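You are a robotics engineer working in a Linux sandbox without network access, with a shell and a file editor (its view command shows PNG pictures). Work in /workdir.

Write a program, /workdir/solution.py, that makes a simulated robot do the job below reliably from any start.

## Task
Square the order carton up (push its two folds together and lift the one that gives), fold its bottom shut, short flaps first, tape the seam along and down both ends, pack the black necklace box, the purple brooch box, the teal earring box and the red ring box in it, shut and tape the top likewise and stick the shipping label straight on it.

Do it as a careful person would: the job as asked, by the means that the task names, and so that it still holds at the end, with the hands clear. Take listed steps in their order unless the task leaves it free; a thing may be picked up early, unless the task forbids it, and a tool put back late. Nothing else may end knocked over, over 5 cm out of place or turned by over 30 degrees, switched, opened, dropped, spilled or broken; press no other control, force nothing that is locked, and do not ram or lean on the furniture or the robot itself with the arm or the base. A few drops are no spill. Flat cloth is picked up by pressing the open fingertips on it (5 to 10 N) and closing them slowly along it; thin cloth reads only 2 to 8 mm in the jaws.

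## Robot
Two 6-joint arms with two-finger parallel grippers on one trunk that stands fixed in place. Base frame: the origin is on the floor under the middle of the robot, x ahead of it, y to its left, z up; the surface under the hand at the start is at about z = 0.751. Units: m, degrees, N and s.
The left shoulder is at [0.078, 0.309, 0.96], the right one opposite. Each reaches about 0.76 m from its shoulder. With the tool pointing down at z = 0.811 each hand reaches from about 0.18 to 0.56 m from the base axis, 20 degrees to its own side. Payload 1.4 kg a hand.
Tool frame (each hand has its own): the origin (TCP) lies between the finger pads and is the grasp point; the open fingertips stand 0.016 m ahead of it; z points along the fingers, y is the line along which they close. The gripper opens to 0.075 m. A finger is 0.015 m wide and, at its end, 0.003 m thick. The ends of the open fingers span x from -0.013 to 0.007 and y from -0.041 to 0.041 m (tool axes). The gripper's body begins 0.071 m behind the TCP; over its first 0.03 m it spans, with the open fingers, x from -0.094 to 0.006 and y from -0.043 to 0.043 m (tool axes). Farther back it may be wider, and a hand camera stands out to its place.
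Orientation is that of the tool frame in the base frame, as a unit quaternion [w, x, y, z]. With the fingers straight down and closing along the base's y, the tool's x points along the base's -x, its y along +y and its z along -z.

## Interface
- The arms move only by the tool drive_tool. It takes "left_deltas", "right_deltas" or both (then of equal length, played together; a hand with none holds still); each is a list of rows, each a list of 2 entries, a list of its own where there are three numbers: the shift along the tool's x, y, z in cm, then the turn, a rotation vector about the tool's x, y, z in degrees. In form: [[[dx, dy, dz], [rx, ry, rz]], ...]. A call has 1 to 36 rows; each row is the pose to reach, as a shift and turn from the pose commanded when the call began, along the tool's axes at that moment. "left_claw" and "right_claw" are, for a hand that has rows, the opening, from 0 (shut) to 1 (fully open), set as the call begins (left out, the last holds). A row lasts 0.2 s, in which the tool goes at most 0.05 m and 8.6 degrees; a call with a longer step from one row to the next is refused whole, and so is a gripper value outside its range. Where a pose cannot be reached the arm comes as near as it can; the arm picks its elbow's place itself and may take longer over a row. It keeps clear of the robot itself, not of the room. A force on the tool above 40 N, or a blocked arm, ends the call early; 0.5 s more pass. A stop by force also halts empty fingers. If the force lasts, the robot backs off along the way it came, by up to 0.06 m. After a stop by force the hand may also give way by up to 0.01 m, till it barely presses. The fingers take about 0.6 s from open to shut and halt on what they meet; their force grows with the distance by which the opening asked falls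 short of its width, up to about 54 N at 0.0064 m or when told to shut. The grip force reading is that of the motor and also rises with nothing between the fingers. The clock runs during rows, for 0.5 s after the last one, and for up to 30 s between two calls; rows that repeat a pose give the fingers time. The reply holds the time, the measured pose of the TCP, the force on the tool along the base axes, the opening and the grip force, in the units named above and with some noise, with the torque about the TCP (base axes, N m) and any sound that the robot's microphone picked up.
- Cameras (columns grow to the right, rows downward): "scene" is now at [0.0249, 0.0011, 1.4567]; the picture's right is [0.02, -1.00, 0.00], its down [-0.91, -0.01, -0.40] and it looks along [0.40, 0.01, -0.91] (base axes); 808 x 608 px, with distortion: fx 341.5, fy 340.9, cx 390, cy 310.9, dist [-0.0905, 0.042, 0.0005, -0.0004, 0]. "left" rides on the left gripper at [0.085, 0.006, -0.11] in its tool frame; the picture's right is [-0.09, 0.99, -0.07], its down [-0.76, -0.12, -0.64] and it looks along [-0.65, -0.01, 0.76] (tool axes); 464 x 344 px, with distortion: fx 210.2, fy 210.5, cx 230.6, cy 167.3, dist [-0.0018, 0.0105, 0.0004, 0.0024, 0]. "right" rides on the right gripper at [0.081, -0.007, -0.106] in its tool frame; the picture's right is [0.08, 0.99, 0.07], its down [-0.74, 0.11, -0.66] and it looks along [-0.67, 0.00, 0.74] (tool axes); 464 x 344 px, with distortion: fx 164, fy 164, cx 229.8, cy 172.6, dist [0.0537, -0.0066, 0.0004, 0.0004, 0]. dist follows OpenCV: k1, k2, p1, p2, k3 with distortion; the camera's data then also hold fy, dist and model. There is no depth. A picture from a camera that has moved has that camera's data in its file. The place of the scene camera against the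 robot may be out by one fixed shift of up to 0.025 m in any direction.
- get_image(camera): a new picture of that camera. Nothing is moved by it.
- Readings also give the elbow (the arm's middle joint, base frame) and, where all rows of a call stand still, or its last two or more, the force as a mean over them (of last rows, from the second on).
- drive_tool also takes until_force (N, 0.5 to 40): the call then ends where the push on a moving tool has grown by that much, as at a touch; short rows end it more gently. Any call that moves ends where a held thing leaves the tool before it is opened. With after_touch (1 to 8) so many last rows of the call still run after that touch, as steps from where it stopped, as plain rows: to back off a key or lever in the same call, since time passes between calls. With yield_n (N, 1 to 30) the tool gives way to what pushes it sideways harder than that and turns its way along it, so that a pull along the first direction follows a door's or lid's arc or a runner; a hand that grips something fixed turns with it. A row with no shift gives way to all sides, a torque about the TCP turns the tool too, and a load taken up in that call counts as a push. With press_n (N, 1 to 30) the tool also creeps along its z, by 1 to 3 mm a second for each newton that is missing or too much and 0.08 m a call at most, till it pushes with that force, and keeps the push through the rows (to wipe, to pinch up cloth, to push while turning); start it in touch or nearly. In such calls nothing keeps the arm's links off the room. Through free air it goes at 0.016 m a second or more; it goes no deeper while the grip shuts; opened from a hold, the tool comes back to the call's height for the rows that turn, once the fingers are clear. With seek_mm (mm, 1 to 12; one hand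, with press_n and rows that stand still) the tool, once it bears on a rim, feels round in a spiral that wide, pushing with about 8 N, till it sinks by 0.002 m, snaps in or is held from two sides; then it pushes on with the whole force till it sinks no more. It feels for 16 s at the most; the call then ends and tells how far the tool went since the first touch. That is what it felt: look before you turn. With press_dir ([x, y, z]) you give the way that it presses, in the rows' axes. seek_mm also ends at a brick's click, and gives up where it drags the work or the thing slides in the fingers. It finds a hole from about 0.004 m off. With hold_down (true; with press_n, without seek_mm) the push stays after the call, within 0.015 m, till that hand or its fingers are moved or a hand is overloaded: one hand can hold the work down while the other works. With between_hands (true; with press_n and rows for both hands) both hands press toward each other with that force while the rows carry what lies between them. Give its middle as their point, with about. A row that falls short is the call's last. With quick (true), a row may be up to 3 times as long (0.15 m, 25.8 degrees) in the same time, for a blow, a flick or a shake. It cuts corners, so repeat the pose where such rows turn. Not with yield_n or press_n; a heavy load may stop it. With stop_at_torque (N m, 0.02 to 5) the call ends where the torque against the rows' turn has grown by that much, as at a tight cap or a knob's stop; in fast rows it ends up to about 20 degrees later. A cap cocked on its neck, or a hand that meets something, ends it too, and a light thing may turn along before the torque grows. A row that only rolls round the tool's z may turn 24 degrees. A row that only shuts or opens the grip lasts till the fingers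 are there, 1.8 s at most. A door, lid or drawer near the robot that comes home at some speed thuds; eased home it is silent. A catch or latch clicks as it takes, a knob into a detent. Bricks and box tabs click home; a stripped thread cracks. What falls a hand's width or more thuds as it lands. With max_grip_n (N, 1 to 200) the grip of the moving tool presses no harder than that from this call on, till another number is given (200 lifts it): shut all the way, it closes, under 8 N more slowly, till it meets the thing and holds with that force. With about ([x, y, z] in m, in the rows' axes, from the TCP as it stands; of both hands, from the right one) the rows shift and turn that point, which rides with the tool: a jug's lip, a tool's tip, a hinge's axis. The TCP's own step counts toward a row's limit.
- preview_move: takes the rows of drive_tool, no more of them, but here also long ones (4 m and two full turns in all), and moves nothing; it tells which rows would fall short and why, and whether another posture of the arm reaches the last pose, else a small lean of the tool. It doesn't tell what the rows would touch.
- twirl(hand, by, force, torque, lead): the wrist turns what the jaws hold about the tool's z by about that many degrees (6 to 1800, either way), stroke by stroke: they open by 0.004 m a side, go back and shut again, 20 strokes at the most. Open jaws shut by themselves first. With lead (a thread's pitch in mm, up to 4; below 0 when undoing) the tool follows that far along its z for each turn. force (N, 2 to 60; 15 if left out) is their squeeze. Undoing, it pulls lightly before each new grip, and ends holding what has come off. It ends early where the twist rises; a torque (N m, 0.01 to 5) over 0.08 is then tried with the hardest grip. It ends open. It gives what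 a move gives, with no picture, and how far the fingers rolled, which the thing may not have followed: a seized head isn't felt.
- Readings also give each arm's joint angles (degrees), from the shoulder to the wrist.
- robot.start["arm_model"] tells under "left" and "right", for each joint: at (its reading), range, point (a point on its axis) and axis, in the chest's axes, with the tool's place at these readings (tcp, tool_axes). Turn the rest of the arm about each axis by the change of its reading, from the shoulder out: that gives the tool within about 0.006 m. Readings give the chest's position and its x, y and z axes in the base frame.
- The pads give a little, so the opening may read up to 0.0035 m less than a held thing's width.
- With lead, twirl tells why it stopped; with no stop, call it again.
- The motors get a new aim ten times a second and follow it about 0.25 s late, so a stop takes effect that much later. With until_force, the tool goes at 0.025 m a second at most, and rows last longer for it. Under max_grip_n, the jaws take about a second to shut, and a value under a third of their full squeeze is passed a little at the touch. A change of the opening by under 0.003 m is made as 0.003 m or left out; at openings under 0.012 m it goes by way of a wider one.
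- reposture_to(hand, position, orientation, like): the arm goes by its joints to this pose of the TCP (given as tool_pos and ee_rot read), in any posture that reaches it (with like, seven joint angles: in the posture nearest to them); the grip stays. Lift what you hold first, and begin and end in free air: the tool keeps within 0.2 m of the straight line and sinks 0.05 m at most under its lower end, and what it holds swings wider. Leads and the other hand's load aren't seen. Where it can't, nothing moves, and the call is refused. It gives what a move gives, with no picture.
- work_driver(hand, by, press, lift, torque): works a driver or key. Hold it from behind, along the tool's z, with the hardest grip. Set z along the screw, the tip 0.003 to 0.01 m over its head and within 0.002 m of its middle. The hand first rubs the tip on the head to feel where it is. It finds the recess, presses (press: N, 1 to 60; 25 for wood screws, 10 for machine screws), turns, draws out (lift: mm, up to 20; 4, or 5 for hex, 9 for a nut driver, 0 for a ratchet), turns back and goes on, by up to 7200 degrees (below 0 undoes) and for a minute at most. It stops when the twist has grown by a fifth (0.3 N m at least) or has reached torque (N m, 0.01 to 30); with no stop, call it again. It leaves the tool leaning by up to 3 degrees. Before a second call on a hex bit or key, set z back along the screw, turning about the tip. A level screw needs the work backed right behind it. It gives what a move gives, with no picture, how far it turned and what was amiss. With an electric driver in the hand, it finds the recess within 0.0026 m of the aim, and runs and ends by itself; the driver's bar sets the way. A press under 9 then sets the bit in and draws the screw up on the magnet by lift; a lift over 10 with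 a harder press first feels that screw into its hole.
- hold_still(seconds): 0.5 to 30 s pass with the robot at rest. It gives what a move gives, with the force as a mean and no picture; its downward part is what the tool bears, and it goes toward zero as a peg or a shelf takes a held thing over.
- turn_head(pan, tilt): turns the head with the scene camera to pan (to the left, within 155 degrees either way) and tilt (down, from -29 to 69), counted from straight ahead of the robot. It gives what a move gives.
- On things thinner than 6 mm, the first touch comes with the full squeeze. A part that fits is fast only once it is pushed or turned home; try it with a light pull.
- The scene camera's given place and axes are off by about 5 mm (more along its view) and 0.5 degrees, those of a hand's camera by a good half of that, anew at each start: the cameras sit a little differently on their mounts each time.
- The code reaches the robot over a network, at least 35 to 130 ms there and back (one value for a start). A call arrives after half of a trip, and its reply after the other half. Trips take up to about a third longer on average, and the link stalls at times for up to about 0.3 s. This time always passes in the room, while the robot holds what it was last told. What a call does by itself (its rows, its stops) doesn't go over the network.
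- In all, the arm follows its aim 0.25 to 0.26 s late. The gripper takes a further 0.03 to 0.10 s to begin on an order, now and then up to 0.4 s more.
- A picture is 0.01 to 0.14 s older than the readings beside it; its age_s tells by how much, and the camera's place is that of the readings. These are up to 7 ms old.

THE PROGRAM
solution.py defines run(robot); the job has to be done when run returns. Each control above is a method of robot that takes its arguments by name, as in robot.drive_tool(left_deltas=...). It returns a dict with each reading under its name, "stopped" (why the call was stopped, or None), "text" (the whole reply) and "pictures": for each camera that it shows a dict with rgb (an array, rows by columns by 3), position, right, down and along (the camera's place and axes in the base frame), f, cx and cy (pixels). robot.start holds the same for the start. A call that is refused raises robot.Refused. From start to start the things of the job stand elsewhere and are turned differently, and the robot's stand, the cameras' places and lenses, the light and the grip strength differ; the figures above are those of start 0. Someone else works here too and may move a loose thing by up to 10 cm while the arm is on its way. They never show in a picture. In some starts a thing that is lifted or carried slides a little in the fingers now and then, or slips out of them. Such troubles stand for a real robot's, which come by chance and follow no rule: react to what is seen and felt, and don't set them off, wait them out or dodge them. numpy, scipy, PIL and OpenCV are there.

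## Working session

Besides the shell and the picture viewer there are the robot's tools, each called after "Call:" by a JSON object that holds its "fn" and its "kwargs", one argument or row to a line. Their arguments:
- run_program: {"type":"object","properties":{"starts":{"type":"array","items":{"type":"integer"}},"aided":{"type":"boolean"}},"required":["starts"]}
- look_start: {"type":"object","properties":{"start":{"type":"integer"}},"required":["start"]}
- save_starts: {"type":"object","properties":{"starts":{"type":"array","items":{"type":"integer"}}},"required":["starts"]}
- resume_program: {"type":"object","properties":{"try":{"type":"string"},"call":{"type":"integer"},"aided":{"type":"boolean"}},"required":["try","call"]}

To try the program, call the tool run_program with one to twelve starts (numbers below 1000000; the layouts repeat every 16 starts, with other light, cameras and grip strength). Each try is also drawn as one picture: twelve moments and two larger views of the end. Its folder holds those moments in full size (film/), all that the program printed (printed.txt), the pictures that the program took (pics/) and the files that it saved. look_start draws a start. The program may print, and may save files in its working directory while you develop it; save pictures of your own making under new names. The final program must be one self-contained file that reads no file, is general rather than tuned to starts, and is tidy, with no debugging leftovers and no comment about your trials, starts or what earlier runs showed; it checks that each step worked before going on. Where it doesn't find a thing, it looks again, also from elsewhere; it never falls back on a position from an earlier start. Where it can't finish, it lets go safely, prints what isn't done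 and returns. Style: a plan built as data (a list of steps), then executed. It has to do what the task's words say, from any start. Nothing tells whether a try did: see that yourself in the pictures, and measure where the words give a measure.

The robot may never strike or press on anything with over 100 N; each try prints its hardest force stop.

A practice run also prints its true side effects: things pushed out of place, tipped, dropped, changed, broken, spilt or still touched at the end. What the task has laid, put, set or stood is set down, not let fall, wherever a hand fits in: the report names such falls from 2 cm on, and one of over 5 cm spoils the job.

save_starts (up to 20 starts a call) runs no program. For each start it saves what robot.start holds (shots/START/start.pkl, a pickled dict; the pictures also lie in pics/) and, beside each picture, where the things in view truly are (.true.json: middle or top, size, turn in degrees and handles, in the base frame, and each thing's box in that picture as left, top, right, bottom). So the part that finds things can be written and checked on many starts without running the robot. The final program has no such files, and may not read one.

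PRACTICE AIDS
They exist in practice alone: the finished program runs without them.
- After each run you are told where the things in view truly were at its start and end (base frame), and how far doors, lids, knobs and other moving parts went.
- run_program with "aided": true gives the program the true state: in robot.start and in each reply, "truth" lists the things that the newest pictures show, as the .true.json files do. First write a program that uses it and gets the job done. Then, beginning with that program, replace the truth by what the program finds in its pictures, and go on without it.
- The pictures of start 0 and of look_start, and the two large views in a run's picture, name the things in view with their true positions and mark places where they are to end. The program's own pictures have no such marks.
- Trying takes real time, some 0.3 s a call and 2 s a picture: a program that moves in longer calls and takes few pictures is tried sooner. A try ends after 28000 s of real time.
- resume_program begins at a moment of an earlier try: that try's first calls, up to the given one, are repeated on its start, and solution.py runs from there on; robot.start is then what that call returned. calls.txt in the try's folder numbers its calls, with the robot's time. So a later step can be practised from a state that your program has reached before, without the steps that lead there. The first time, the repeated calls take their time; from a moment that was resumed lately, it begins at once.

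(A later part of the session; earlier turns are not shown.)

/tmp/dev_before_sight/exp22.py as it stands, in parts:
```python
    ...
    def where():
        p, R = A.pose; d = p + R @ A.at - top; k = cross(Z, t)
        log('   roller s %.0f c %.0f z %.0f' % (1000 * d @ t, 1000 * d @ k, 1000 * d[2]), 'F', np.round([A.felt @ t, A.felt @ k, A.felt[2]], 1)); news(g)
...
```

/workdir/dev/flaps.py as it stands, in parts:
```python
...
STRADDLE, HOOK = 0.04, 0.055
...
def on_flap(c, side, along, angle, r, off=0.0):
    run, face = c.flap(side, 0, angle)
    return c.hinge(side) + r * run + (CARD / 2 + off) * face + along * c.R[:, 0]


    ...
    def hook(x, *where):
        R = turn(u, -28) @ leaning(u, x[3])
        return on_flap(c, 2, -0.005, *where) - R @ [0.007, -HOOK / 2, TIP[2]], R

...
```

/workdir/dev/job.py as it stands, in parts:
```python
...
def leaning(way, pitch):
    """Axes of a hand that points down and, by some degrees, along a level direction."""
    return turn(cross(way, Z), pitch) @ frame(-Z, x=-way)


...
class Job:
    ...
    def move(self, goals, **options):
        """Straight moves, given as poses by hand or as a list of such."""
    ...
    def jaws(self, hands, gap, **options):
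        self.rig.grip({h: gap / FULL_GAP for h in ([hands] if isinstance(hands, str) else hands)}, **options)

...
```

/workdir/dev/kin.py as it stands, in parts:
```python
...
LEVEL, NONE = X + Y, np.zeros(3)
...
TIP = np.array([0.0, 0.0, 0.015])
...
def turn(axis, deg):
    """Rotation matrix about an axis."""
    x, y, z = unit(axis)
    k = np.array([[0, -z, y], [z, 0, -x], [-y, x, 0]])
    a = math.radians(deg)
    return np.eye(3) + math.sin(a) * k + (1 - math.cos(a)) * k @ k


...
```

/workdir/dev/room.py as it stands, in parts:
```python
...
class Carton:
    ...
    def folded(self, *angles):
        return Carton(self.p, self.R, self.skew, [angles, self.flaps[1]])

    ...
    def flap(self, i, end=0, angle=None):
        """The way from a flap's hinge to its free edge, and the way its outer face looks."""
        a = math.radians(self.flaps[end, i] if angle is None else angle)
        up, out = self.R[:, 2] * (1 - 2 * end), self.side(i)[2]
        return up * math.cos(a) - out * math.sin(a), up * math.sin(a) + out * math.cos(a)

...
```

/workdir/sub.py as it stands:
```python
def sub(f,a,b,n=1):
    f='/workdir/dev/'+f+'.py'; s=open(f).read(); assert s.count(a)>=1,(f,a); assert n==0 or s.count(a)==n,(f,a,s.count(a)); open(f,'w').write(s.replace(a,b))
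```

```bash
cd /workdir && sed -n 150,347p dev/room.py
```

```text
            arm = self.rig.arm[hand]
            spare = arm.margin(pose)
            cost += 4 * max(0, 1 - spare / 12) ** 2
            if spare <= 0:
                cost += 8
                continue
            balls, clear = self.clearance(hand, arm.joints(pose), gap[hand] if isinstance(gap, dict) else gap, blocks)
            shapes.append(balls)
            cost += 4 * max(0, 1 - clear / want) ** 2
            if snug is not None:
                behind = np.clip(np.abs((balls[:, :3] - pose[0]) @ pose[1][:, 2] - TIP[2]) / 4 - 0.007, -0.005, 0.012)
                cost += 4 * max(0, (behind + balls[:, 3] - distances(balls[:, :3], snug)).max() / 0.012) ** 2
        if len(shapes) == 2:
            cost += 4 * max(0, 1 - self.between(*shapes) / 0.025) ** 2
        return cost

    def route(self, hand, goal, gap, want=0.03):
        """Joint angles to pass on a clear way to the goal; where no wide way is found, on a narrow one."""
        arm, blocks, other = self.rig.arm[hand], self.blocks(), self.other(hand)

        def clearance(q):
            balls, clear = self.clearance(hand, q, gap, blocks)
            return min(clear, self.between(balls, other))

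        def length(a, b):
            return np.linalg.norm((a - b) * [0.008, 0.008, 0.007, 0.0045, 0.0035, 0.0025])

        ends = [(q, clearance(q) - 0.003) for q in (arm.want, goal)]

        def clear(a, b):
            n = 2 + int(length(a, b) / 0.025)
            for s in sorted(np.arange(1, n + 1), key=lambda i: -(i & -i) - n * (i == n)):
                q = a + (b - a) * s / n
                if clearance(q) < min(want, *(c + 3 * want * length(q, e) for e, c in ends)):
                    return False
            return True

        if clear(arm.want, goal):
            return [goal]
        dice = np.random.default_rng(0)
        trees = [[arm.want]], [[goal]]
        for tree in trees:
            p, R = arm.true_pose(tree[0][0], 0)
            for up in (0.03, 0.07, 0.12):
                if arm.margin((p + up * Z, R)) > 1 and clear(tree[-1][-1], arm.joints((p + up * Z, R))):
                    tree.append(tree[-1] + [arm.joints((p + up * Z, R))])
        found = [a + b[::-1] for a, b in product(*trees) if clear(a[-1], b[-1])]
        for k in range(0 if found else 600):
            q = arm.want + dice.random() * (goal - arm.want) + [0, -8, -4, 0, 0, 0]
            q = np.clip(q + dice.standard_normal(6) * min(12 + k / 8, 35), arm.kin.LOW + 10, arm.kin.HIGH - 10)
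            links = []
            for tree in trees:
                near = min(tree, key=lambda chain: length(chain[-1], q) + 0.05 * len(chain))
                for stop in (q, near[-1] + (q - near[-1]) * min(0.5, 0.08 / length(q, near[-1]))):
                    if stop[2] > 20 and clear(near[-1], stop):
                        tree.append(near + [stop])
                        links += [tree[-1]] if stop is q else []
                        break
            if len(links) == 2:
                found.append(links[0] + links[1][-2::-1])
                if len(found) == 5:
                    break
        if not found:
            check(want > 0.01, f"the {hand} arm finds no clear way")
            return self.route(hand, goal, gap, 0.005)
        return min(found, key=lambda chain: sum(map(length, chain, chain[1:])))[1:]

    def go(self, hand, goal, claw=None):
        """Through free air to a pose or to joint angles."""
        arm = self.rig.arm[hand]
        goal = arm.joints(goal) if isinstance(goal, tuple) else np.array(goal, float)
        gap = max(arm.gap, FULL_GAP * (claw or 0))
        for _ in range(2):
            step = 0.035 if len(self.load[hand]) else 0.05
            if not self.rig.swing({hand: self.route(hand, goal, gap)}, {} if claw is None else {hand: claw}, step):
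                return
        raise Trouble(f"the {hand} arm was stopped on its way")


# ---------------------------------------------------------------- the things of the job

LENGTH, WIDTH, DEPTH, FLAP, CARD = 0.21, 0.145, 0.095, 0.073, 0.003
LABEL, FEEDER = (0.114, 0.076, 0.0), (0.118, 0.12, 0.075)
BOXES = {"black necklace box": (0.125, 0.042, 0.028), "purple brooch box": (0.085, 0.054, 0.032),
         "teal earring box": (0.07, 0.05, 0.03), "red ring box": (0.048, 0.048, 0.04)}


class Block:
    """A box, the label or its feeder."""

    def __init__(self, p, R, size):
        self.p, self.R, self.size = np.array(p, float), R, np.array(size)

    def shifted(self, x):
        return Block(self.p + [x[0], x[1], 0], turn(Z, x[2]) @ self.R, self.size)

    def blocks(self):
        return np.array([block(self.p, self.R, self.size)])


class Carton:
    """The carton's place and shape.

    Its x runs along the long walls and its z toward the end being worked on (end 0).
    Sides 0 and 2 are the long ones. Flap angles count inward from straight on.
    """

    def __init__(self, p, R, skew=90.0, flaps=0.0):
        self.p, self.R, self.skew = np.array(p, float), R, skew
        self.flaps = np.zeros((2, 4)) + flaps

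    @property
    def place(self):
        return np.array([*self.p[:2], bearing(self.R[:, 0])])

    @property
    def lid(self):
        """The middle of the shut flaps' upper face."""
        return self.p + (DEPTH / 2 + 0.002) * Z

    def moved(self, x, y, yaw):
        return Carton([x, y, self.p[2]], turn(Z, yaw - bearing(self.R[:, 0])) @ self.R, self.skew, self.flaps)

    def shifted(self, x):
        """Changed in place (x, y, yaw), skew and the angles of four flaps."""
        return self.sheared(max(self.skew + x[3], 1.5)).moved(*self.place + x[:3]).folded(*self.flaps[0] + x[4:])

    def folded(self, *angles):
        return Carton(self.p, self.R, self.skew, [angles, self.flaps[1]])

    def sheared(self, skew):
        """With the walls at another angle, side 0 staying where it is."""
        new = Carton(self.p, self.R, skew, self.flaps)
        return Carton(self.p + self.corners()[0] - new.corners()[0], self.R, skew, self.flaps)

    def corners(self):
        """The middles of the four creases between the walls; 0 and 2 are the two folds."""
        u, d = self.R[:, 0] * LENGTH / 2, self.R @ turn(Z, self.skew)[:, 0] * WIDTH / 2
        return self.p + np.array([-u - d, u - d, u + d, d - u])

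    def side(self, i):
        """The middle of a wall's inner face, the way it runs and the way out."""
        corners = self.corners()
        a, b = corners[i % 4], corners[(i + 1) % 4]
        along = unit(b - a)
        return (a + b) / 2, along, cross(along, self.R[:, 2])

    def hinge(self, i, end=0):
        middle, _, out = self.side(i)
        return middle + out * CARD / 2 + self.R[:, 2] * (1 - 2 * end) * (DEPTH / 2 - 0.0035 * (i % 2))

    def flap(self, i, end=0, angle=None):
        """The way from a flap's hinge to its free edge, and the way its outer face looks."""
        a = math.radians(self.flaps[end, i] if angle is None else angle)
        up, out = self.R[:, 2] * (1 - 2 * end), self.side(i)[2]
        return up * math.cos(a) - out * math.sin(a), up * math.sin(a) + out * math.cos(a)

    def blocks(self):
        """Four walls, the four flaps of end 0, the four of end 1."""
        walls, flaps = [], [[], []]
        for i in range(4):
            middle, along, out = self.side(i)
            span = (LENGTH, WIDTH)[i % 2]
            walls.append(block(middle + out * CARD / 2, np.c_[along, self.R[:, 2], out], [span, DEPTH - 0.007 * (i % 2), CARD]))
            for end in (0, 1):
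                run, face = self.flap(i, end)
                flaps[end].append(block(self.hinge(i, end) + run * FLAP / 2, np.c_[along, run, face], [span - 0.005, FLAP, CARD]))
        return np.array(walls + flaps[0] + flaps[1])


class Gun:
    """The tape gun. Its origin is the middle of the roll; x runs from the handle to the nose, z to the hub."""

    ROLLER, TEETH, HANDLE = np.array([0.1025, -0.0585, 0]), np.array([0.093, -0.033, 0]), np.array([-0.125, -0.025, 0])
    HUB, GROOVE, RADIUS, HEIGHT = np.array([0, 0, 0.025]), 0.035, 0.056, 0.058
    RESTS = [np.eye(3), turn(X, 180)] + [turn(X, 90) @ turn(Z, spin) for spin in (7, 158, -126)]

    def __init__(self, p, R):
        self.p, self.R = p, R

    def shifted(self, x):
        return Gun(self.p + [x[0], x[1], 0], turn(Z, x[2]) @ self.R)

    def at(self, local):
        return self.p + local @ self.R.T

    def handle(self):
        return Block(self.at(self.HANDLE), self.R, [0.127, 0.02, 0.031])

    def blocks(self):
        return np.array([block(self.at(self.HANDLE), self.R, [0.135, 0.024, 0.04]),
                         block(self.at([0.072, -0.035, 0]), self.R @ turn(Z, -38), [0.1, 0.034, 0.058])]
                        + [block(self.p, self.R @ turn(Z, a), [0.105, 0.052, 0.058]) for a in (0, 45, 90, 135)])


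def resting_gun(spot, R):
    """The gun with the middle of its roll over a spot of the table."""
    return Gun(spot + (Gun.HEIGHT / 2 * abs(R[2, 2]) + Gun.RADIUS * np.hypot(*R[:2, 2])) * Z, R)
```

```bash
cd /workdir && sed -n 75,150p dev/room.py; grep -h "  held \[" runs/0[789]*/log.txt | awk '{print $NF}' | sort -n | head -20 | tr '\n' ' '; grep -H "  held \[" runs/0[789]*/log.txt | awk '$NF<0.8' | cut -c1-150
```

```text
            x = tried[dice.integers(min(len(tried), 4)) if k else 0][1] + width * dice.standard_normal(len(usual))
            if k == 0 or 0.1 * x @ x < tried[3][0]:
                tried.append((cost(usual + x * spread) + 0.1 * x @ x, x))
        tried.sort(key=lambda t: t[0])
        width = 0.4 * width + 0.4 * np.std([x for _, x in tried[:6]], 0)
    total, x = tried[0]
    return usual + x * spread, total - 0.1 * x @ x


class Room:
    """What stands around, and moves that keep clear of it."""

    def __init__(self, rig, level):
        self.rig, self.level = rig, level
        self.things = {"table": [block([0.9, 0, level - 0.1], np.eye(3), [1.6, 3, 0.2])],
                       "robot": [block([0.035, 0, 0.85], np.eye(3), [0.25, 0.87, 0.106]),
                                 block([-0.04, 0, 1.2], np.eye(3), [0.08, 0.08, 0.62]),
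                                 block([0.02, 0, 1.46], np.eye(3), [0.14, 0.16, 0.12])]}
        self.load, self.carried = {h: np.zeros((0, 3)) for h in HANDS}, {}

    def blocks(self, skip=()):
        return np.vstack([b for name, b in self.things.items() if name not in skip])

    def space(self, points, name):
        """How far some points of a thing lie from all other things, taken to reach far down, and its lowest from the table's edge."""
        blocks, (back,) = self.blocks([name, "table"]), self.things["back"]
        blocks[:, [2, 14]] += [-0.1, 0.1]
        normal = back[3:12:3]
        before = ((back[:3] - points * LEVEL - self.level * Z) @ normal - back[12]) / np.hypot(*normal[:2])
        edge = np.where(points[..., 2] < self.level + 0.015, TABLE_DEPTH + 0.025 - before, 1)
        return np.minimum(distances(points.reshape(-1, 3), blocks).reshape(edge.shape), edge)

    def carry(self, hand, name):
        """From now on a thing rides with a hand."""
        p, R = self.rig.arm[hand].pose
        self.load[hand], self.carried[hand] = (filled(self.things.pop(name)) - p) @ R, name

    def drop(self, hand):
        self.load[hand], self.rig.arm[hand].weight = np.zeros((0, 3)), 0.0
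        self.carried.pop(hand, None)

    def balls(self, hand, q, gap=None):
        arm = self.rig.arm[hand]
        p, R = pose = arm.true_pose(q, 0)
        load = self.load[hand] @ R.T + p
        return np.vstack([link_balls(arm.kin, q + arm.zero) + np.r_[arm.shift, 0], np.c_[load, np.zeros(len(load))],
                          hand_balls(pose, arm.gap if gap is None else gap)])

    def clearance(self, hand, q, gap, blocks):
        """An arm's balls and their distance from some blocks. The robot judges the way to its own body by its readings."""
        balls = self.balls(hand, q, gap)
        clear = (distances(balls[:, :3], blocks) - balls[:, 3]).min()
        if clear < 0.04:
            read = hand_balls(self.rig.arm[hand].kin.pose(q), gap)
            clear = min(clear, (distances(read[:, :3], np.array(self.things["robot"])) - read[:, 3]).min())
        return balls, clear

    @staticmethod
    def between(a, b):
        """Clearance between two arms, beyond what the robot itself insists on."""
        a, b = (s[(s[:, 3] > 0) | (np.arange(len(s)) % 3 == 0)] for s in (a, b))
        ra, rb = (s[:, 3] + 0.03 * (s[:, 3] >= 0.04) for s in (a, b))
        return (cdist(a[:, :3], b[:, :3]) - ra[:, None] - rb).min() - 0.012

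    def other(self, hand):
        hand = HANDS[1 - HANDS.index(hand)]
        return self.balls(hand, self.rig.arm[hand].want)

    def squeeze(self, poses, gap, blocks, want=0.02, snug=None):
        """How awkward some hands' poses are: 0 with room and reach to spare, about 4 with none.

        The whole arm should keep `want` from the blocks; `snug` ones may be near the fingertips.
        """
        cost, shapes = 0.0, []
        for hand, pose in poses.items():
            arm = self.rig.arm[hand]
0.11 0.18 0.24 0.26 0.28 0.54 0.58 0.65 0.66 0.68 0.70 0.72 0.74 0.74 0.74 0.75 0.76 0.79 0.80 0.80 runs/073_start50/log.txt:  held [3.3 0.3 1.1] [-0.    -0.039 -0.   ] 0.031 mm 0.68
runs/080_start54/log.txt:  held [0.3 2.2 1.3] [-0.    -0.534  0.   ] 0.041 mm 0.72
runs/080_start54/log.txt:  held [-5.1  2.1 -0.9] [ 0.    -0.336  0.   ] 0.040 mm 0.74
runs/080_start54/log.txt:  held [-4.9  1.7 -0.9] [-0.    -0.148 -0.   ] 0.038 mm 0.79
runs/080_start57/log.txt:  held [-4.6  0.5  0.4] [ 0.   -1.22  0.  ] 0.030 mm 0.75
runs/080_start57/log.txt:  held [-3.8  0.6 -1.6] [-0.    -0.573 -0.   ] 0.030 mm 0.70
runs/080_start57/log.txt:  held [-3.5  0.  -1.5] [ 0.    -0.761  0.   ] 0.031 mm 0.74
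runs/084_start54/log.txt:  held [ -5.5  -0.2 -29.8] [ 0.    -0.189  0.   ] 0.082 mm 0.18
runs/084_start54/log.txt:  held [ 4.5 -0.1 16.2] [ 0.    -0.992 -0.   ] 0.023 mm 0.11
runs/084_start54/log.txt:  held [ 0.3 -0.4  5.7] [ 0.     6.675 -0.   ] 0.148 mm 0.28
runs/089_start61/log.txt:  held [ 2.7  0.6 -2. ] [0.    1.424 0.   ] 0.028 mm 0.76
runs/089_start61/log.txt:  held [-1.   0.6 -1.9] [0.    0.131 0.   ] 0.034 mm 0.74
runs/091_start73/log.txt:  held [-0.7  0.5  2.3] [ 0.    -0.803 -0.   ] 0.031 mm 0.54
runs/091_start73/log.txt:  held [-0.5  0.1  2.4] [-0.    -0.945  0.   ] 0.035 mm 0.66
runs/091_start73/log.txt:  held [-2.1  0.6  0. ] [-0.    -0.444  0.   ] 0.033 mm 0.58
runs/091_start73/log.txt:  held [-1.9  0.2  0. ] [-0.   -0.49  0.  ] 0.035 mm 0.65
runs/091_start78/log.txt:  held [-5.5 -1.   3.9] [ 0.    -4.467  0.   ] 0.056 mm 0.24
runs/091_start78/log.txt:  held [-24.3  -3.1  -8.5] [ 0.    13.719 -0.   ] 0.203 mm 0.26
```

```bash
cd /workdir && grep -n -B3 -A2 "held \[.* 0\.\(18\|11\|28\)$" runs/084_start54/log.txt | cut -c1-200; grep -n -B1 "held \[.* 0\.5[48]$" runs/091_start73/log.txt | cut -c1-200
```

```text
88-#185 t=283 r[506 -552 918] e[1 3 6] f[-1 0 0] g21.7  
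89-#186 t=284 r[506 -553 960] e[1 3 -3] f[0 0 0] g21.7  gun[0.512,-0.496,0.886] y95 t71
90-PIC 187r 
91:  held [ -5.5  -0.2 -29.8] [ 0.    -0.189  0.   ] 0.082 mm 0.18
92-#188 t=286 r[485 -550 871] e[-1 -3 -3] f[0 0 1] g21.7  gun[0.554,-0.494,0.834] y29 t14
93-#189 t=288 r[499 -550 831] e[13 -4 23] f[0 0 -6] g21.7  gun[0.573,-0.494,0.803] y29 t9
--
182-#239 t=370 r[518 -535 941] e[2 5 17] f[0 0 -3] g21.7  
183-#240 t=372 r[516 -537 981] e[0 2 8] f[-1 0 0] g21.7  gun[0.505,-0.48,0.884] y115 t72
184-PIC 241r 
185:  held [ 4.5 -0.1 16.2] [ 0.    -0.992 -0.   ] 0.023 mm 0.11
186-#242 t=375 r[532 -536 825] e[-6 0 -4] f[1 0 0] g21.7  gun[0.616,-0.458,0.798] y35 t4
187-#243 t=377 r[549 -533 798] e[11 3 35] f[3 -1 -8] g21.7  gun[0.637,-0.453,0.788] y35 t4
--
215-#265 t=403 r[470 -512 968] e[0 11 20] f[3 -1 -6] g21.7  
216-#266 t=404 r[473 -521 1009] e[3 1 10] f[-1 0 -1] g21.7  gun[0.432,-0.477,0.882] y142 t70
217-PIC 267r gun[0.432,-0.477,0.882] y143 t70 rw=87
218:  held [ 0.3 -0.4  5.7] [ 0.     6.675 -0.   ] 0.148 mm 0.28
219-#268 t=409 r[599 -482 830] e[-6 8 1] f[1 -1 0] g21.7  C[0.393,-0.248,0.876] y-41 t90 ftf=1.1 gun[0.693,-0.369,0.804] y45 t2 ktf=1.7
220-#269 t=411 r[612 -478 795] e[7 12 32] f[3 -2 -7] g21.7  gun[0.707,-0.361,0.789] y45 t6
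222-PIC 167r 
223:  held [-0.7  0.5  2.3] [ 0.    -0.803 -0.   ] 0.031 mm 0.54
--
626-PIC 442r 
627:  held [-2.1  0.6  0. ] [-0.    -0.444  0.   ] 0.033 mm 0.58
```

```bash
cd /workdir && python3 - <<'E'
import cv2, numpy as np
fs=['runs/084_start54/187r.png','runs/084_start54/241r.png','runs/084_start54/267r.png','runs/091_start73/167r.png','runs/091_start73/442r.png','runs/091_start78/464r.png']
ims=[cv2.imread(f) for f in fs]
cv2.imwrite('v/m.png',np.vstack([np.hstack(ims[:3]),np.hstack(ims[3:])]))
E
sed -n 62,92p runs/084_start54/log.txt | cut -c1-170
```

```text
  tune refine [-0.001 -0.004 6] 58.5 
  tune refine [-0.001 -0.003 -9] 57.9 
  tune refine [0.01 -0.007 -1] 83.5 
  tune refine [0.001 -0.004 1] 82.5 
  tune refine [0.002 -0.004 0.636] 82.8 
  tune refine [0.014 -0.008 -4] 86.1 
  tune refine [-0.001 -0.004 3] 82.3 
  tune refine [-0 -0.005 -23] 58.5 
  SEE tape gun s 1.26 [577 -551] y22 A mid[543 -571 782] ERR [-5 3 -1] 1.5 
>> DROP 5
#171 t=266 r[513 -603 841] e[0 -1 -3] f[0 0 0] g60.2  
PIC 172r 
  SEE tape gun r 0.99 [577 -554] y20 A mid[543 -574 782] ERR [-4 -1 -1] 0.0 
#173 t=268 r[513 -604 793] e[0 -1 0] f[0 0 0] g60.2  
#174 t=269 r[514 -603 791] e[1 -1 -2] f[0 0 0] g21.7  gun[0.547,-0.57,0.785] y27 t0
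#175 t=270 r[514 -603 791] e[1 -1 -2] f[0 0 0] g35.7  
#176 t=271 r[515 -604 781] e[1 -1 8] f[1 0 -1] g35.7  gun[0.546,-0.569,0.785] y27 t1
#177 t=272 r[515 -604 782] e[2 -2 9] f[1 0 -1] g22.0  gun[0.548,-0.571,0.785] y26 t1
#178 t=274 r[516 -603 820] e[3 -1 1] f[0 0 0] g22.0  gun[0.548,-0.57,0.824] y26 t1
PIC 179r 
  held [-3.6  1.2 -3.3] [ 0.     0.562 -0.   ] 0.036 mm 0.99
#180 t=276 r[446 -587 832] e[-1 1 -3] f[-1 0 1] g22.0  gun[0.461,-0.544,0.83] y54 t17 ktf=2.1
#181 t=278 r[504 -556 911] e[-1 0 -1] f[0 0 1] g22.0  gun[0.489,-0.536,0.88] y109 t61 kw=93
#182 t=279 r[506 -550 920] e[1 6 8] f[0 0 -3] g74.9  gun[0.486,-0.527,0.843] y122 t90
#183 t=280 r[506 -552 918] e[2 3 6] f[-1 0 0] g21.7  gun[0.514,-0.497,0.844] y94 t72
TROUBLE dropped
#185 t=283 r[506 -552 918] e[1 3 6] f[-1 0 0] g21.7  
#186 t=284 r[506 -553 960] e[1 3 -3] f[0 0 0] g21.7  gun[0.512,-0.496,0.886] y95 t71
PIC 187r 
  held [ -5.5  -0.2 -29.8] [ 0.    -0.189  0.   ] 0.082 mm 0.18
#188 t=286 r[485 -550 871] e[-1 -3 -3] f[0 0 1] g21.7  gun[0.554,-0.494,0.834] y29 t14
```

View /workdir/v/m.png

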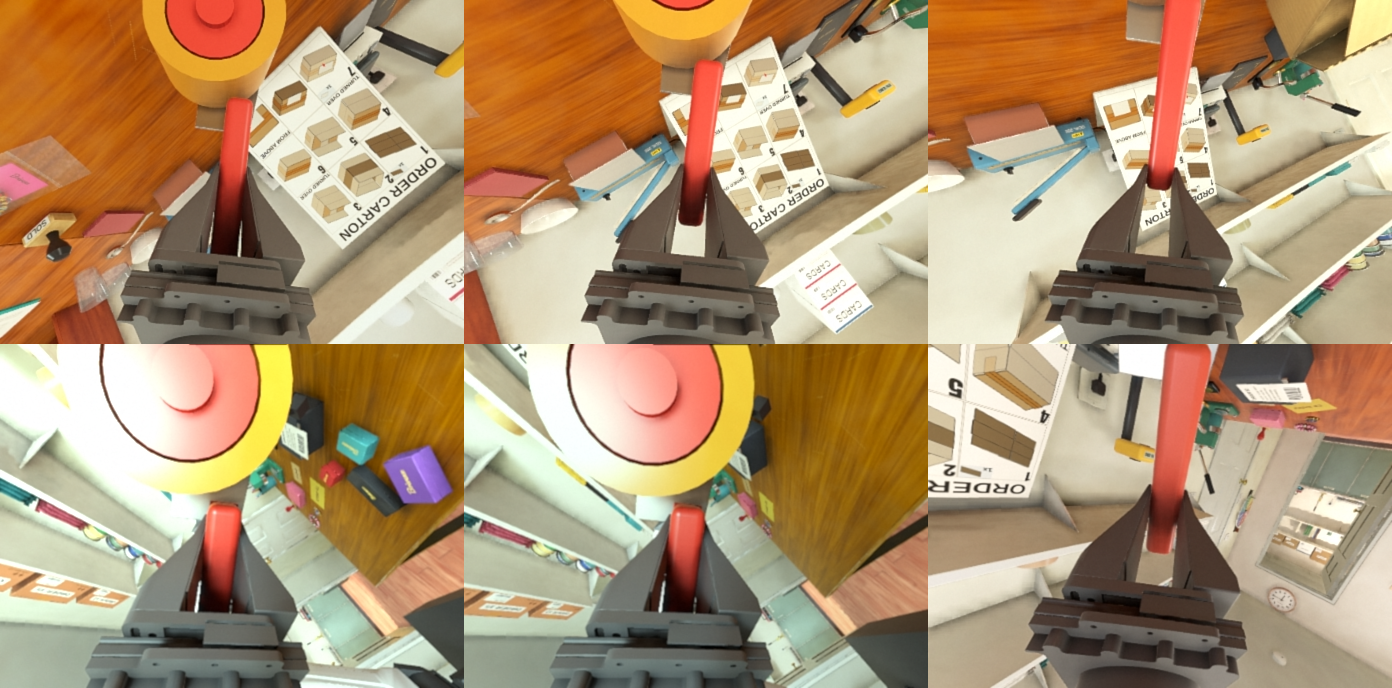

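```bash
cd /workdir && grep -H "  held \[" runs/0[789]*/log.txt | awk '{printf "%.1f %s %s %s\n", $NF/$(NF-2), $(NF-2), $NF, $1}' | sort -n | head -14; grep -c "  held \[" runs/0[789]*/log.txt | awk -F: '{s+=$2} END{print s}'; cat /tmp/fl.py /tmp/tr.py; python3 /tmp/tr.py 091; python3 /tmp/fl.py 091
```

```text
1.3 0.203 0.26 runs/091_start78/log.txt:
1.9 0.148 0.28 runs/084_start54/log.txt:
2.2 0.082 0.18 runs/084_start54/log.txt:
4.3 0.056 0.24 runs/091_start78/log.txt:
4.8 0.023 0.11 runs/084_start54/log.txt:
17.4 0.031 0.54 runs/091_start73/log.txt:
17.6 0.033 0.58 runs/091_start73/log.txt:
17.6 0.041 0.72 runs/080_start54/log.txt:
18.5 0.040 0.74 runs/080_start54/log.txt:
18.6 0.035 0.65 runs/091_start73/log.txt:
18.9 0.035 0.66 runs/091_start73/log.txt:
20.5 0.039 0.80 runs/073_start49/log.txt:
20.8 0.038 0.79 runs/080_start54/log.txt:
21.2 0.040 0.85 runs/073_start49/log.txt:
370
import glob,re,sys
import numpy as np
for d in sorted(sum((glob.glob('/workdir/runs/%s_*'%r) for r in sys.argv[1:]),[])):
    try: L=open(d+'/log.txt').read().split('>> ')
    except: continue
    for s in L:
        if 'fold_long_flaps' not in s.split('\n')[0]: continue
        m=re.search(r'SEE carton s \S+ (\[.*?\]) y(-?\d+).*gulf',s)
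        if not m: continue
        yaw=np.radians(int(m[2])); v=np.array([-np.sin(yaw),np.cos(yaw),0]); out=[]
        for l in s[m.end():].split('\n')[1:13]:
            if not l.startswith('#'): break
            hs=re.findall(r' ([lr])\[.*?\] e\[(.*?)\] f\[(.*?)\]',l)
            if len(hs)<2: break
            k=len(out); h=hs[0] if k<5 else hs[1]; e,f=(np.array(x.split(),float) for x in h[1:]); a=re.search((r'k' if k<5 else 'f')+(r'bf' if s[0]=='2' else 'tf')+r'=(\S+)',l)
            out.append('%s/%d,%d'%(a[1] if a else '-',e@v,e[2]))
        if s[0]=='2': print(d[-11:],m[1],m[2],' '.join(out[:5]),'|',' '.join(out[6:]))
import glob,re,sys
import numpy as np
for d in sorted(sum((glob.glob('/workdir/runs/%s_*'%r) for r in sys.argv[1:]),[])):
    try: L=open(d+'/log.txt').read().split('>> ')
    except: continue
    out=''
    for s in L:
        h=s.split('\n')[0]
        if 'trap' in h and 'SEE' in s:
            S=re.findall(r'SEE carton s \S+ \[(\S+) (\S+)\] y(-?\d+) sk\d+ (\[.*?\])',s)
            out+=' %s k:%s l%s d%s'%(S[0][3],','.join(re.findall(r'ktf=(\S+)',s)[-3:]),re.findall(r'ltf=(\S+)',s)[-1],np.array(S[-1][:3],int)-np.array(S[0][:3],int))
        if h.startswith('8') and 'fold_long' in h:
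            m=re.search(r'y(-?\d+).*gulf',s); yaw=np.radians(int(m[1])); v=np.array([-np.sin(yaw),np.cos(yaw),0]); out+=' |'
            for l in s[m.end():].split('\n')[2:4]:
                hs=re.findall(r' ([lr])\[.*?\] e\[(.*?)\] f\[(.*?)\]',l); e,f=(np.array(x.split(),float) for x in hs[0][1:]); a=re.search(r'ktf=(\S+)',l)
                out+=' %s/%d,%d/%.0f,%.0f'%(a[1] if a else '-',e@v,e[2],f@v,f[2])
    print(d[-2:],out[:200])
64  [1 72 -3 66] k:55,68,33 l82 d[ -2 -10   3] | 46/5,0/-3,-3 90/-6,3/-1,-9
65  [1 69 -2 72] k:54,88,42 l83 d[-1 -1  0] | 43/4,2/-1,-3 90/-5,0/-1,-9
66  [1 69 -1 72] k:51,90,44 l84 d[-1 -5  1] | 90/-6,0/-1,-8 -/-1,-1/-1,-9
67  [1 69 -2 75] k:52,88,43 l84 d[ 0 -1  0] | 90/-5,-1/-1,-8 -/-1,-1/-1,-10
68  [1 66 -2 66] k:52,78,38 l82 d[-1 -5  1] | 43/6,0/-2,-3 90/-5,-2/-1,-8
69  [1 72 -2 72] k:54,86,42 l83 d[ 0 -4  1] | 47/2,0/-1,-2 90/-5,-1/-1,-8
70  [1 69 -3 75] k:53,88,42 l84 d[-1  1  0] | 90/-6,-1/-1,-8 -/-1,-1/-0,-9
71  [1 69 -2 66] k:54,90,44 l84 d[-1  0  0] | 90/-5,0/-1,-8 -/0,1/-1,-9
72  [1 69 -2 66] k:55,90,44 l84 d[ 1 -3  1] | 90/-5,-1/-1,-8 -/-1,-1/-1,-10
73  [1 69 -1 75] k:90,45,44 l84 d[-2 -2  0] | 90/-4,0/-1,-9 -/0,1/-1,-10
78  [1 72 -1 69] k:50,29,28 l79 d[ -8 -18   7] | -/11,8/-5,-6 30/28,15/-5,-11 [1 84 27 93] k:53,61,30 l80 d[ -2 -12   3] | 46/5,0/-3,-4 90/-7,3/-1,-9 | 90/-9,3/-1,-8 -/-3,3/-1,-10 | 90/-7,3/-1,-8 -/-3,3/
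91  [2 72 -2 75] k:52,89,43 l84 d[-1 -3  1] | 90/-5,-2/-1,-8 -/0,-2/-1,-9
091_start64 [419 -196] -47 -1.4/2,-5 8/7,-2 26/4,0 60/-8,-1 90/-5,3 | 16/0,1 31/2,2 48/4,2 62/0,-1 80/0,-2 90/1,1
091_start65 [415 -195] -47 -1/1,-5 8/7,-4 25/3,-1 50/-2,0 90/0,0 | 14/0,-1 24/-4,-3 47/-1,-5 64/-3,-7 80/-4,-5 90/-2,-1
091_start66 [417 -197] -47 -2.3/0,-7 6/6,-6 16/9,-1 58/-2,-6 90/-1,0 | 15/0,0 25/-3,-2 45/0,-3 61/-2,-4 76/-2,-2 90/-1,-1
091_start67 [418 -196] -47 -1/1,-8 7/7,-5 15/10,-1 54/-4,-3 90/0,-1 | 13/0,0 24/-3,-1 44/0,-2 60/-2,-3 78/-2,-3 90/-1,-1
091_start68 [414 -195] -47 -1/2,-7 8/7,-5 28/3,-4 61/-4,-9 90/-2,-3 | 12/0,1 25/-2,-2 45/0,-2 64/-2,-5 77/-2,-1 90/-2,0
091_start69 [435 -193] -47 -1.2/0,-3 8/5,-4 29/0,-1 51/-2,-2 60/19,10 | 
091_start69 [431 -196] -49 33/2,-3 47/2,1 90/-4,-1 -/0,-1 -/-1,-1 | 47/-1,-4 64/-2,-6 81/-2,-4 90/1,0 -/1,0
091_start70 [436 -194] -48 0/0,-6 8/6,-6 19/7,0 51/-1,-2 90/-5,-1 | 16/0,1 29/-2,-4 46/-2,-3 66/-4,-7 85/-4,-7 90/-1,1
091_start71 [418 -195] -47 0/3,-4 9/8,-4 27/6,-1 50/0,1 90/-4,1 | 14/0,-2 29/-1,0 49/0,-4 64/0,-4 81/0,-3 90/0,1
091_start72 [419 -196] -47 1/0,-4 8/8,-4 21/7,1 57/-9,-2 90/-5,0 | 15/0,2 29/0,1 46/1,0 61/0,-2 79/0,-3 90/0,1
091_start73 [414 -197] -47 1/1,-4 8/7,-4 30/2,-2 56/-4,-2 90/-2,2 | 15/0,0 29/-1,0 49/0,-2 64/-2,-4 83/-2,-4 90/-2,1
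091_start78 [471 -198] -47 -1/1,-2 8/6,-2 21/5,2 48/0,3 90/-7,3 | 15/0,-2 25/-3,-2 44/-2,-3 60/-3,-4 78/0,-2 90/0,-1
091_start91 [468 -218] -47 -1/0,-5 8/7,-5 18/7,0 46/0,0 90/-2,-2 | 15/0,1 30/0,-2 48/0,-4 62/-4,-5 80/-3,-5 90/-2,-1
```

```bash
cd /workdir && ./lq 91/69 "2 3" 16 230; ./lq 91/78 "8 2" 24 230;  ./lq 91/64 "8 2" 24 230 | tail -8; ./lq 91/66 "8 2" 24 230 | tail -8; grep CHECKP runs/091_start69/log.txt | head -9 | tail -4;  grep CHECKP runs/091_start{78,64,68}/log.txt | grep -B1 trap
```

```text
>> 2 3 fold_long_flaps
#141 l[529 -97 970] e[0 -2 0] f[-1 1 0] g55.1
#142 r[349 -267 948] e[1 0 -1] f[0 0 0]
 SEE carton s 0.57 [435 -193] y-47 sk88 [1 90 -4 87] ERR [2 -1 -1] -0.2 sk1 [2 -1 -2 2] here 0.57 gulf 1
#144 l[510 -111 966] e[-1 1 -3] f[0 0 0] g55.1 r[365 -249 939] e[-2 0 -2] f[1 0 0] kbf=-1.2
#145 l[502 -119 967] e[3 5 -4] f[-2 -3 -2] g54.8 r[365 -248 939] e[-2 1 -2] f[2 1 1] C[0.379,-0.242,0.877] y-47 kbf=8 rbf=88
#146 l[490 -132 962] e[0 -1 -1] f[-3 -4 -4] g54.8 r[365 -248 939] e[-2 1 -3] f[3 2 1] C[0.379,-0.242,0.877] y-48 kbf=29
#147 l[480 -140 950] e[-2 -1 -2] f[-3 -2 -5] g54.8 r[365 -249 939] e[-2 1 -3] f[2 2 1] kbf=51 rbf=89
#148 l[497 -138 933] e[21 6 10] f[-3 -2 -8] g54.8 r[365 -249 938] e[-2 0 -3] f[1 1 0] kbf=60 lbf=86
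TROUBLE fold_long_flaps a long flap has jammed [2276, 2259] check_flat("left")
>> 2 - let_go
#151 r[365 -250 938] e[-3 -1 -3] f[1 1 0] C[0.378,-0.243,0.877] y-48 ftf=1.9 ktf=-1.1
#152 r[361 -252 933] e[-6 -3 -8] f[2 1 1] g14.9 C[0.379,-0.242,0.877] y-48 ftf=1.4 kbf=61 ktf=0
#153 r[361 -254 982] e[-6 -5 -9] f[2 2 1] g14.9 C[0.371,-0.246,0.877] y-49 fbf=7 ftf=1.7 kbf=51 ktf=-3.7 lw=88
>> 8 2 trap_short_flaps
#367 l[465 -92 950] e[1 3 -3] f[5 -5 -3] g33.9
 SEE carton s 0.61 [466 -208] y-48 sk93 [1 72 -1 69] ERR [1 -1 -1] 0.5 sk0 [0 4 0 -4] here 0.62 gulf 0
#369 l[464 -95 904] e[0 1 -4] f[2 -2 -1] g33.9
#370 l[464 -95 902] e[0 1 -5] f[2 -2 -1] g2.1 ktf=1
#371 r[423 -165 944] e[0 0 0] f[1 1 -1]
#372 l[464 -96 903] e[-1 0 -5] f[1 -1 -1] g2.1 r[430 -166 873] e[-1 4 16] f[1 1 -6] ltf=81 rtf=77
#373 r[429 -170 850] e[-2 0 -7] f[0 -1 -4] ltf=103 rtf=106
#374 l[439 -117 895] e[0 1 -2] f[-1 1 -3] g2.1 C[0.415,-0.262,0.805] y132 ktf=34 ltf=104 rtf=109
#375 r[422 -164 944] e[-1 1 -1] f[0 0 0] C[0.418,-0.261,0.805] y133 ltf=81 rtf=88
#376 r[264 -503 1014] e[-1 1 -2] f[0 0 2]
#377 l[428 -126 879] e[2 4 0] f[0 -1 -4] g2.1 ktf=61 ltf=86 rtf=89
#378 l[428 -126 874] e[2 4 -4] f[-1 0 -3] g28.2 ktf=54 ltf=85
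#379 l[430 -147 890] e[13 2 25] f[3 -6 -11] g28.6 C[0.419,-0.278,0.805] y135 ktf=50
#380 l[432 -136 898] e[11 10 -34] f[-16 16 17] g27.8 stopped in row 4 (left hand): the held thing left the tool; the commanded pose is now the measured one C[0.416,-0.281,0.805] y137 ktf=29 ltf=80 rtf=88
#381 l[431 -137 898] e[0 0 0] f[0 0 0] g27.8
#382 r[264 -503 1015] e[0 0 0] f[0 0 0]
#383 l[419 -146 932] e[-1 -1 -1] f[0 0 1] g27.8 C[0.415,-0.282,0.805] y138 ktf=28 ltf=79
#384 l[321 424 1017] e[1 3 -2] f[0 -1 1] g27.8
 SEE carton s 0.60 [458 -226] y-41 sk93 [1 84 27 93] ERR [-1 -1 -1] 0.8 sk0 [0 5 0 5]
>> 8 3 right_gun
>> 8 4 fold_long_flaps
#390 l[417 -146 877] e[9 2 17] f[3 -5 -10] g29.1 C[0.406,-0.268,0.8] y132 ktf=68 ltf=87
#391 l[412 -145 926] e[1 1 -1] f[-1 1 1] g28.1 C[0.404,-0.271,0.8] y134 ktf=33 ltf=82 rtf=88
#392 l[321 423 1017] e[0 0 -1] f[0 0 1] g28.1
 SEE carton s 0.57 [453 -218] y-46 sk93 [1 87 33 90] ERR [2 -1 -2] 0.1 sk1 [1 5 0 2]
>> 8 3 right_gun
>> 8 4 fold_long_flaps
#394 l[513 -137 896] e[-1 -1 -4] f[0 0 0] g55.1
#395 r[370 -294 872] e[0 0 0] f[0 0 0]
#408 l[407 -146 868] e[2 2 2] f[1 -2 -6] g28.1 C[0.402,-0.266,0.804] y132 ktf=90 ltf=90 rtf=90
#409 l[408 -145 931] e[0 0 -2] f[-1 1 2] g28.1 ktf=44 ltf=84 rtf=89
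#410 l[324 422 1017] e[2 1 0] f[0 0 0] g28.1
 SEE carton s 0.58 [452 -213] y-48 sk93 [1 87 42 90] ERR [1 0 1] -0.1 sk0 [1 3 -1 1]
>> 8 3 right_gun
>> 8 4 fold_long_flaps
#412 l[507 -139 902] e[-2 0 -3] f[0 0 0] g55.0
#413 r[366 -285 880] e[0 1 1] f[0 0 0]
CHECKPOINT square_carton 5.5 s 115
CHECKPOINT fold_short_flaps 4.8 s 130
CHECKPOINT place_carton 4.1 s 140
CHECKPOINT right_gun 0.0 s 140
runs/091_start78/log.txt:CHECKPOINT fold_short_flaps 4.6 s 366
runs/091_start78/log.txt:CHECKPOINT trap_short_flaps 3.1 s 385
--
runs/091_start78/log.txt:CHECKPOINT fold_short_flaps 0.0 s 414
runs/091_start78/log.txt:CHECKPOINT trap_short_flaps 4.1 s 430
--
runs/091_start78/log.txt:CHECKPOINT fold_short_flaps 0.0 s 501
runs/091_start78/log.txt:CHECKPOINT trap_short_flaps 0.0 s 501
--
runs/091_start78/log.txt:CHECKPOINT fold_short_flaps 0.0 s 530
runs/091_start78/log.txt:CHECKPOINT trap_short_flaps 0.0 s 530
--
runs/091_start78/log.txt:CHECKPOINT fold_short_flaps 0.0 s 555
runs/091_start78/log.txt:CHECKPOINT trap_short_flaps 0.0 s 555
--
runs/091_start64/log.txt:CHECKPOINT fold_short_flaps 4.7 s 377
runs/091_start64/log.txt:CHECKPOINT trap_short_flaps 3.2 s 393
--
runs/091_start68/log.txt:CHECKPOINT fold_short_flaps 5.0 s 385
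runs/091_start68/log.txt:CHECKPOINT trap_short_flaps 3.1 s 401
```

```bash
cd /workdir && grep -n "\.force\b\|TEETH" dev/{dbg,drive,truesight,dry,calib,erect,pack,label}.py | cut -c1-140; cat > /tmp/e.py <<'E'
from sub import sub
sub('flaps', '''    u, v, loose = c.R[:, 0], c.R[:, 1], 0.028
''', '''    u, v = c.R[:, 0], c.R[:, 1]
''')
sub('flaps', '''    def push(twist, *where):
        R = turn(u, twist) @ leaning(u, 52 + 0.45 * twist)
        return on_flap(c, 2, -0.066, *where) - R @ [0.007, loose / 2, TIP[2]], R
''', '''    def push(gap, twist, *where):
        R = turn(u, twist) @ leaning(u, 52 + 0.45 * twist)
        return on_flap(c, 2, -0.066, *where) - R @ [0.007, gap / 2, TIP[2]], R
''')
sub('flaps', '''    job.jaws("left", loose)
    stages = (48, 56), (32, 62), (16, 69), (0, 76), (0, 83), (0, 90)
    job.move({"left": [push(twist, a, 0.056 - twist / 8000) for twist, a in stages]}, step=0.007,
             push={"left": [-4.5 * c.flap(2, 0, a)[1] for _, a in stages]})
    job.move({"left": [push(0, 70, 0.056), push(0, 50, 0.056), push(0, 46, 0.085, 0.012)]}, step=0.012, push={"left": [NONE] * 3})
''', '''    for gap, stages in ((0.028, [(48, 56), (32, 62)]), (STRADDLE, [(16, 69), (0, 76), (0, 83), (0, 90)])):
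        job.jaws("left", gap)
        job.move({"left": [push(gap, twist, a, 0.056 - twist / 8000) for twist, a in stages]}, step=0.007,
                 push={"left": [-4.5 * c.flap(2, 0, a)[1] for _, a in stages]})
    job.move({"left": [push(STRADDLE, 0, *where) for where in ((70, 0.056), (50, 0.056), (46, 0.085, 0.012))]}, step=0.012,
             push={"left": [NONE] * 3})
''')
sub('flaps', '''    job.move({"left": [hook(x, 70, 0.044), hook(x, 90, 0.042)], "right": job.arm["right"].aim}, step=0.005,
             push={"left": [-3 * v - 6 * Z, -v - 7 * Z], "right": [2 * v, v]})
''', '''    job.move({"left": [hook(x, 70, 0.047), hook(x, 85, 0.044), hook(x, 90, 0.042)], "right": job.arm["right"].aim}, step=0.005,
             push={"left": [-4.5 * v - 6 * Z, -3.5 * v - 7 * Z, -v - 7 * Z], "right": [3.5 * v, 2.5 * v, v]})
''')
sub('sight_carton', '''        carton = max((carton.folded(*np.where(np.arange(4) == side, angle, carton.flaps[0])) for angle in range(0, 103, 3)), key=fitting)
''', '''        angles = range(45 if guess.flaps[0, ::2].min() > 80 else 0, 103, 3)
        carton = max((carton.folded(*np.where(np.arange(4) == side, angle, carton.flaps[0])) for angle in angles), key=fitting)
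''')
sub('room', '''ROLLER, TEETH, HANDLE = np.array([0.1025, -0.0585, 0]), np.array([0.093, -0.033, 0]), np.array''', '''ROLLER, HANDLE = np.array([0.1025, -0.0585, 0]), np.array''')
sub('main', 'TRIES = 5', 'TRIES = 7')
E
PYTHONPATH=. python3 /tmp/e.py; grep -n -B12 "TROUBLE.*got away" runs/091_start78/log.txt | grep "SEE\|PIC" | cut -c1-200; cat dev/drive.py
```

```text
740-PIC 520s 
741-  SEE carton s 0.56 [465 -204] y-46 sk93 [93 90 30 90] ERR [0 -1 -1] 0.7 sk1 [3 0 -60 0] 
784-PIC 545s 
785-  SEE carton s 0.56 [463 -206] y-46 sk94 [93 90 33 90] ERR [0 -1 -1] 0.6 sk1 [3 0 -57 0] 

def enc(v):
    if isinstance(v, (Block, Carton, Gun)): return ('$', type(v).__name__, v.__dict__)
    return {k: enc(w) for k, w in v.items()} if isinstance(v, dict) else v
def dec(v):
    if isinstance(v, tuple) and len(v) == 3 and isinstance(v[0], str) and v[0] == '$':
        o = object.__new__(globals()[v[1]]); o.__dict__.update(v[2]); return o
    return {k: dec(w) for k, w in v.items()} if isinstance(v, dict) else v
def mark(job, name, at=None):
    checkpoint(job.rig, name, z0=job.room.level, at=at, job=enc({k: v for k, v in job.__dict__.items() if k not in ('rig', 'arm', 'room', 'view')}), room={k: v for k, v in job.room.__dict__.items() if k != 'rig'})
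def resumed(robot, run, n, base=None):
    g, ex = restore(robot, run, n, base); job = Job(g.robot); job.rig = g; job.arm = g.arm
    if 'job' not in ex: furnish(job, ex['z0'], ex['points']); return job, (0, 1)
    job.__dict__.update(dec(ex['job'])); job.room = Room(g, ex['z0']); job.room.__dict__.update(ex['room'])
    job.troubles = []
    if 'boxes' in job.__dict__: job.things = dict(job.__dict__.pop('boxes'), gun=job.__dict__.pop('gun'))
    return job, ex['at']
WATCH = {}
def watch(job):
    play = job.rig.play
    def low(k, v):
        if v < WATCH.get(k, (9e9,))[0]:
            f = sys._getframe(2)
            while f.f_code.co_name in ('line', 'swing', 'move', 'go', 'bear', 'park', 'roll', 'lay', 'lift', 'carry', 'fold'): f = f.f_back
            WATCH[k] = v, f.f_lineno
    def watched(paths, *a, **k):
        room = job.room; n = max(map(len, paths.values()))
        for i in range(n - 1, -1, -2):
            q = {h: paths[h][min(i, len(paths[h]) - 1)] if h in paths else job.arm[h].want for h in HANDS}; balls = {h: room.balls(h, q[h]) for h in HANDS}
            low('arms', 1000 * min(room.between(link_balls(job.arm[h].kin, q[h]), balls[other_hand(h)]) for h in HANDS))
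            for h in paths:
                A = job.arm[h]; low(h[0] + 'm', 2.5 * A.margin(A.true_pose(q[h], 0))); b = balls[h]
                for name, t in room.things.items():
                    if name not in ('carton', 'table') and distances(A.true_pose(q[h], 0)[0][None], np.array(t))[0] > 0.012: low(h[0] + '>' + name[:5], 1000 * (distances(b[:, :3], np.array(t)) - b[:, 3]).min())
        return play(paths, *a, **k)
    job.rig.play = watched
def watched(limit=9):
    s = ' '.join('%s%.0f@%d' % (k, v / (2.5 if k[1:] == 'm' else 1), n) for k, (v, n) in WATCH.items() if v < limit); WATCH.clear(); return s
class Enough(Exception): pass
def drive(job, at=(0, 0), until=(99, 0)):
    import traceback
    def wrap(k, i, action):
        name = getattr(action, 'func', action).__name__
        def wrapped(job):
            if i is not None and not job.troubles:
                if (k, i) < at: return
                if (k, i) >= until: raise Enough
            t = time.process_time(); log('>>', k, '-' if i is None else i, name)
            try:
                if (k, i) in FORCE: FORCE.pop((k, i))(job)
                r = (job.park() or True) if i is None and is_dry(job) else action(job)
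            except (Trouble, job.rig.robot.Refused) as e:
                tb = traceback.extract_tb(e.__traceback__); log('TROUBLE', name, e, [f.lineno for f in tb][1:3], tb[1].line[:90]); print('TROUBLE', k, name, e, '#%d' % _N[0]) if _LOG else None
                if _LOG: job.rig.look('scene')
                raise
            if w := watched(): log('   WATCH', w)
            if r is not None and not r: log('   NO'); print('NO', k, name)
            if i is not None: mark(job, '%s %.1f s' % (name, time.process_time() - t), (k, i + 1))
            return r
        return wrapped
    plain = {n: globals()[n] for n in ('let_go', 'look_again')}
    with suppress(Enough):
        for k, step in list(enumerate(PLAN))[at[0]:]:
            globals().update({n: wrap(k, None, f) for n, f in plain.items()})
            if not attempt(job, Step(step.what, [wrap(k, i, a) for i, a in enumerate(step.actions)], wrap(k, None, step.worked))):
                with suppress(Trouble, job.rig.robot.Refused): let_go(job)
                print('GIVEN UP', k); return
        log('ALL DONE'); print('ALL DONE') if _LOG else None
def run(robot):
    if hasattr(type(robot), 'DRY') and not RESUME:
        n = int(sys.argv[1]) % 16 if len(sys.argv) > 1 else 3; job, at = resumed(robot, (60 + n // 8, 16 + n), 42); at = (1, 0)
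    elif RESUME: job, at = resumed(robot, *RESUME)
    else: job, at = Job(Counted(robot)), (0, 0); note_truth(robot.start)
    if is_dry(job): watch(job); go_dry(); globals().update(TRIES=1)
    try: drive(job, AT or at, UNTIL)
    except Exception as e:
        import traceback; log(traceback.format_exc()); print('CRASH', repr(e)[:200], [(f.name, f.lineno) for f in traceback.extract_tb(e.__traceback__)][4:])
    if BYE: job.rig.swing(both(np.array([-100., -20, 60, 0, 0, 0]))); bye(job.rig)
def fail(job): raise Trouble('forced')
RESUME, AT, UNTIL, FORCE, BYE = None, None, (99, 0), {}, False
```

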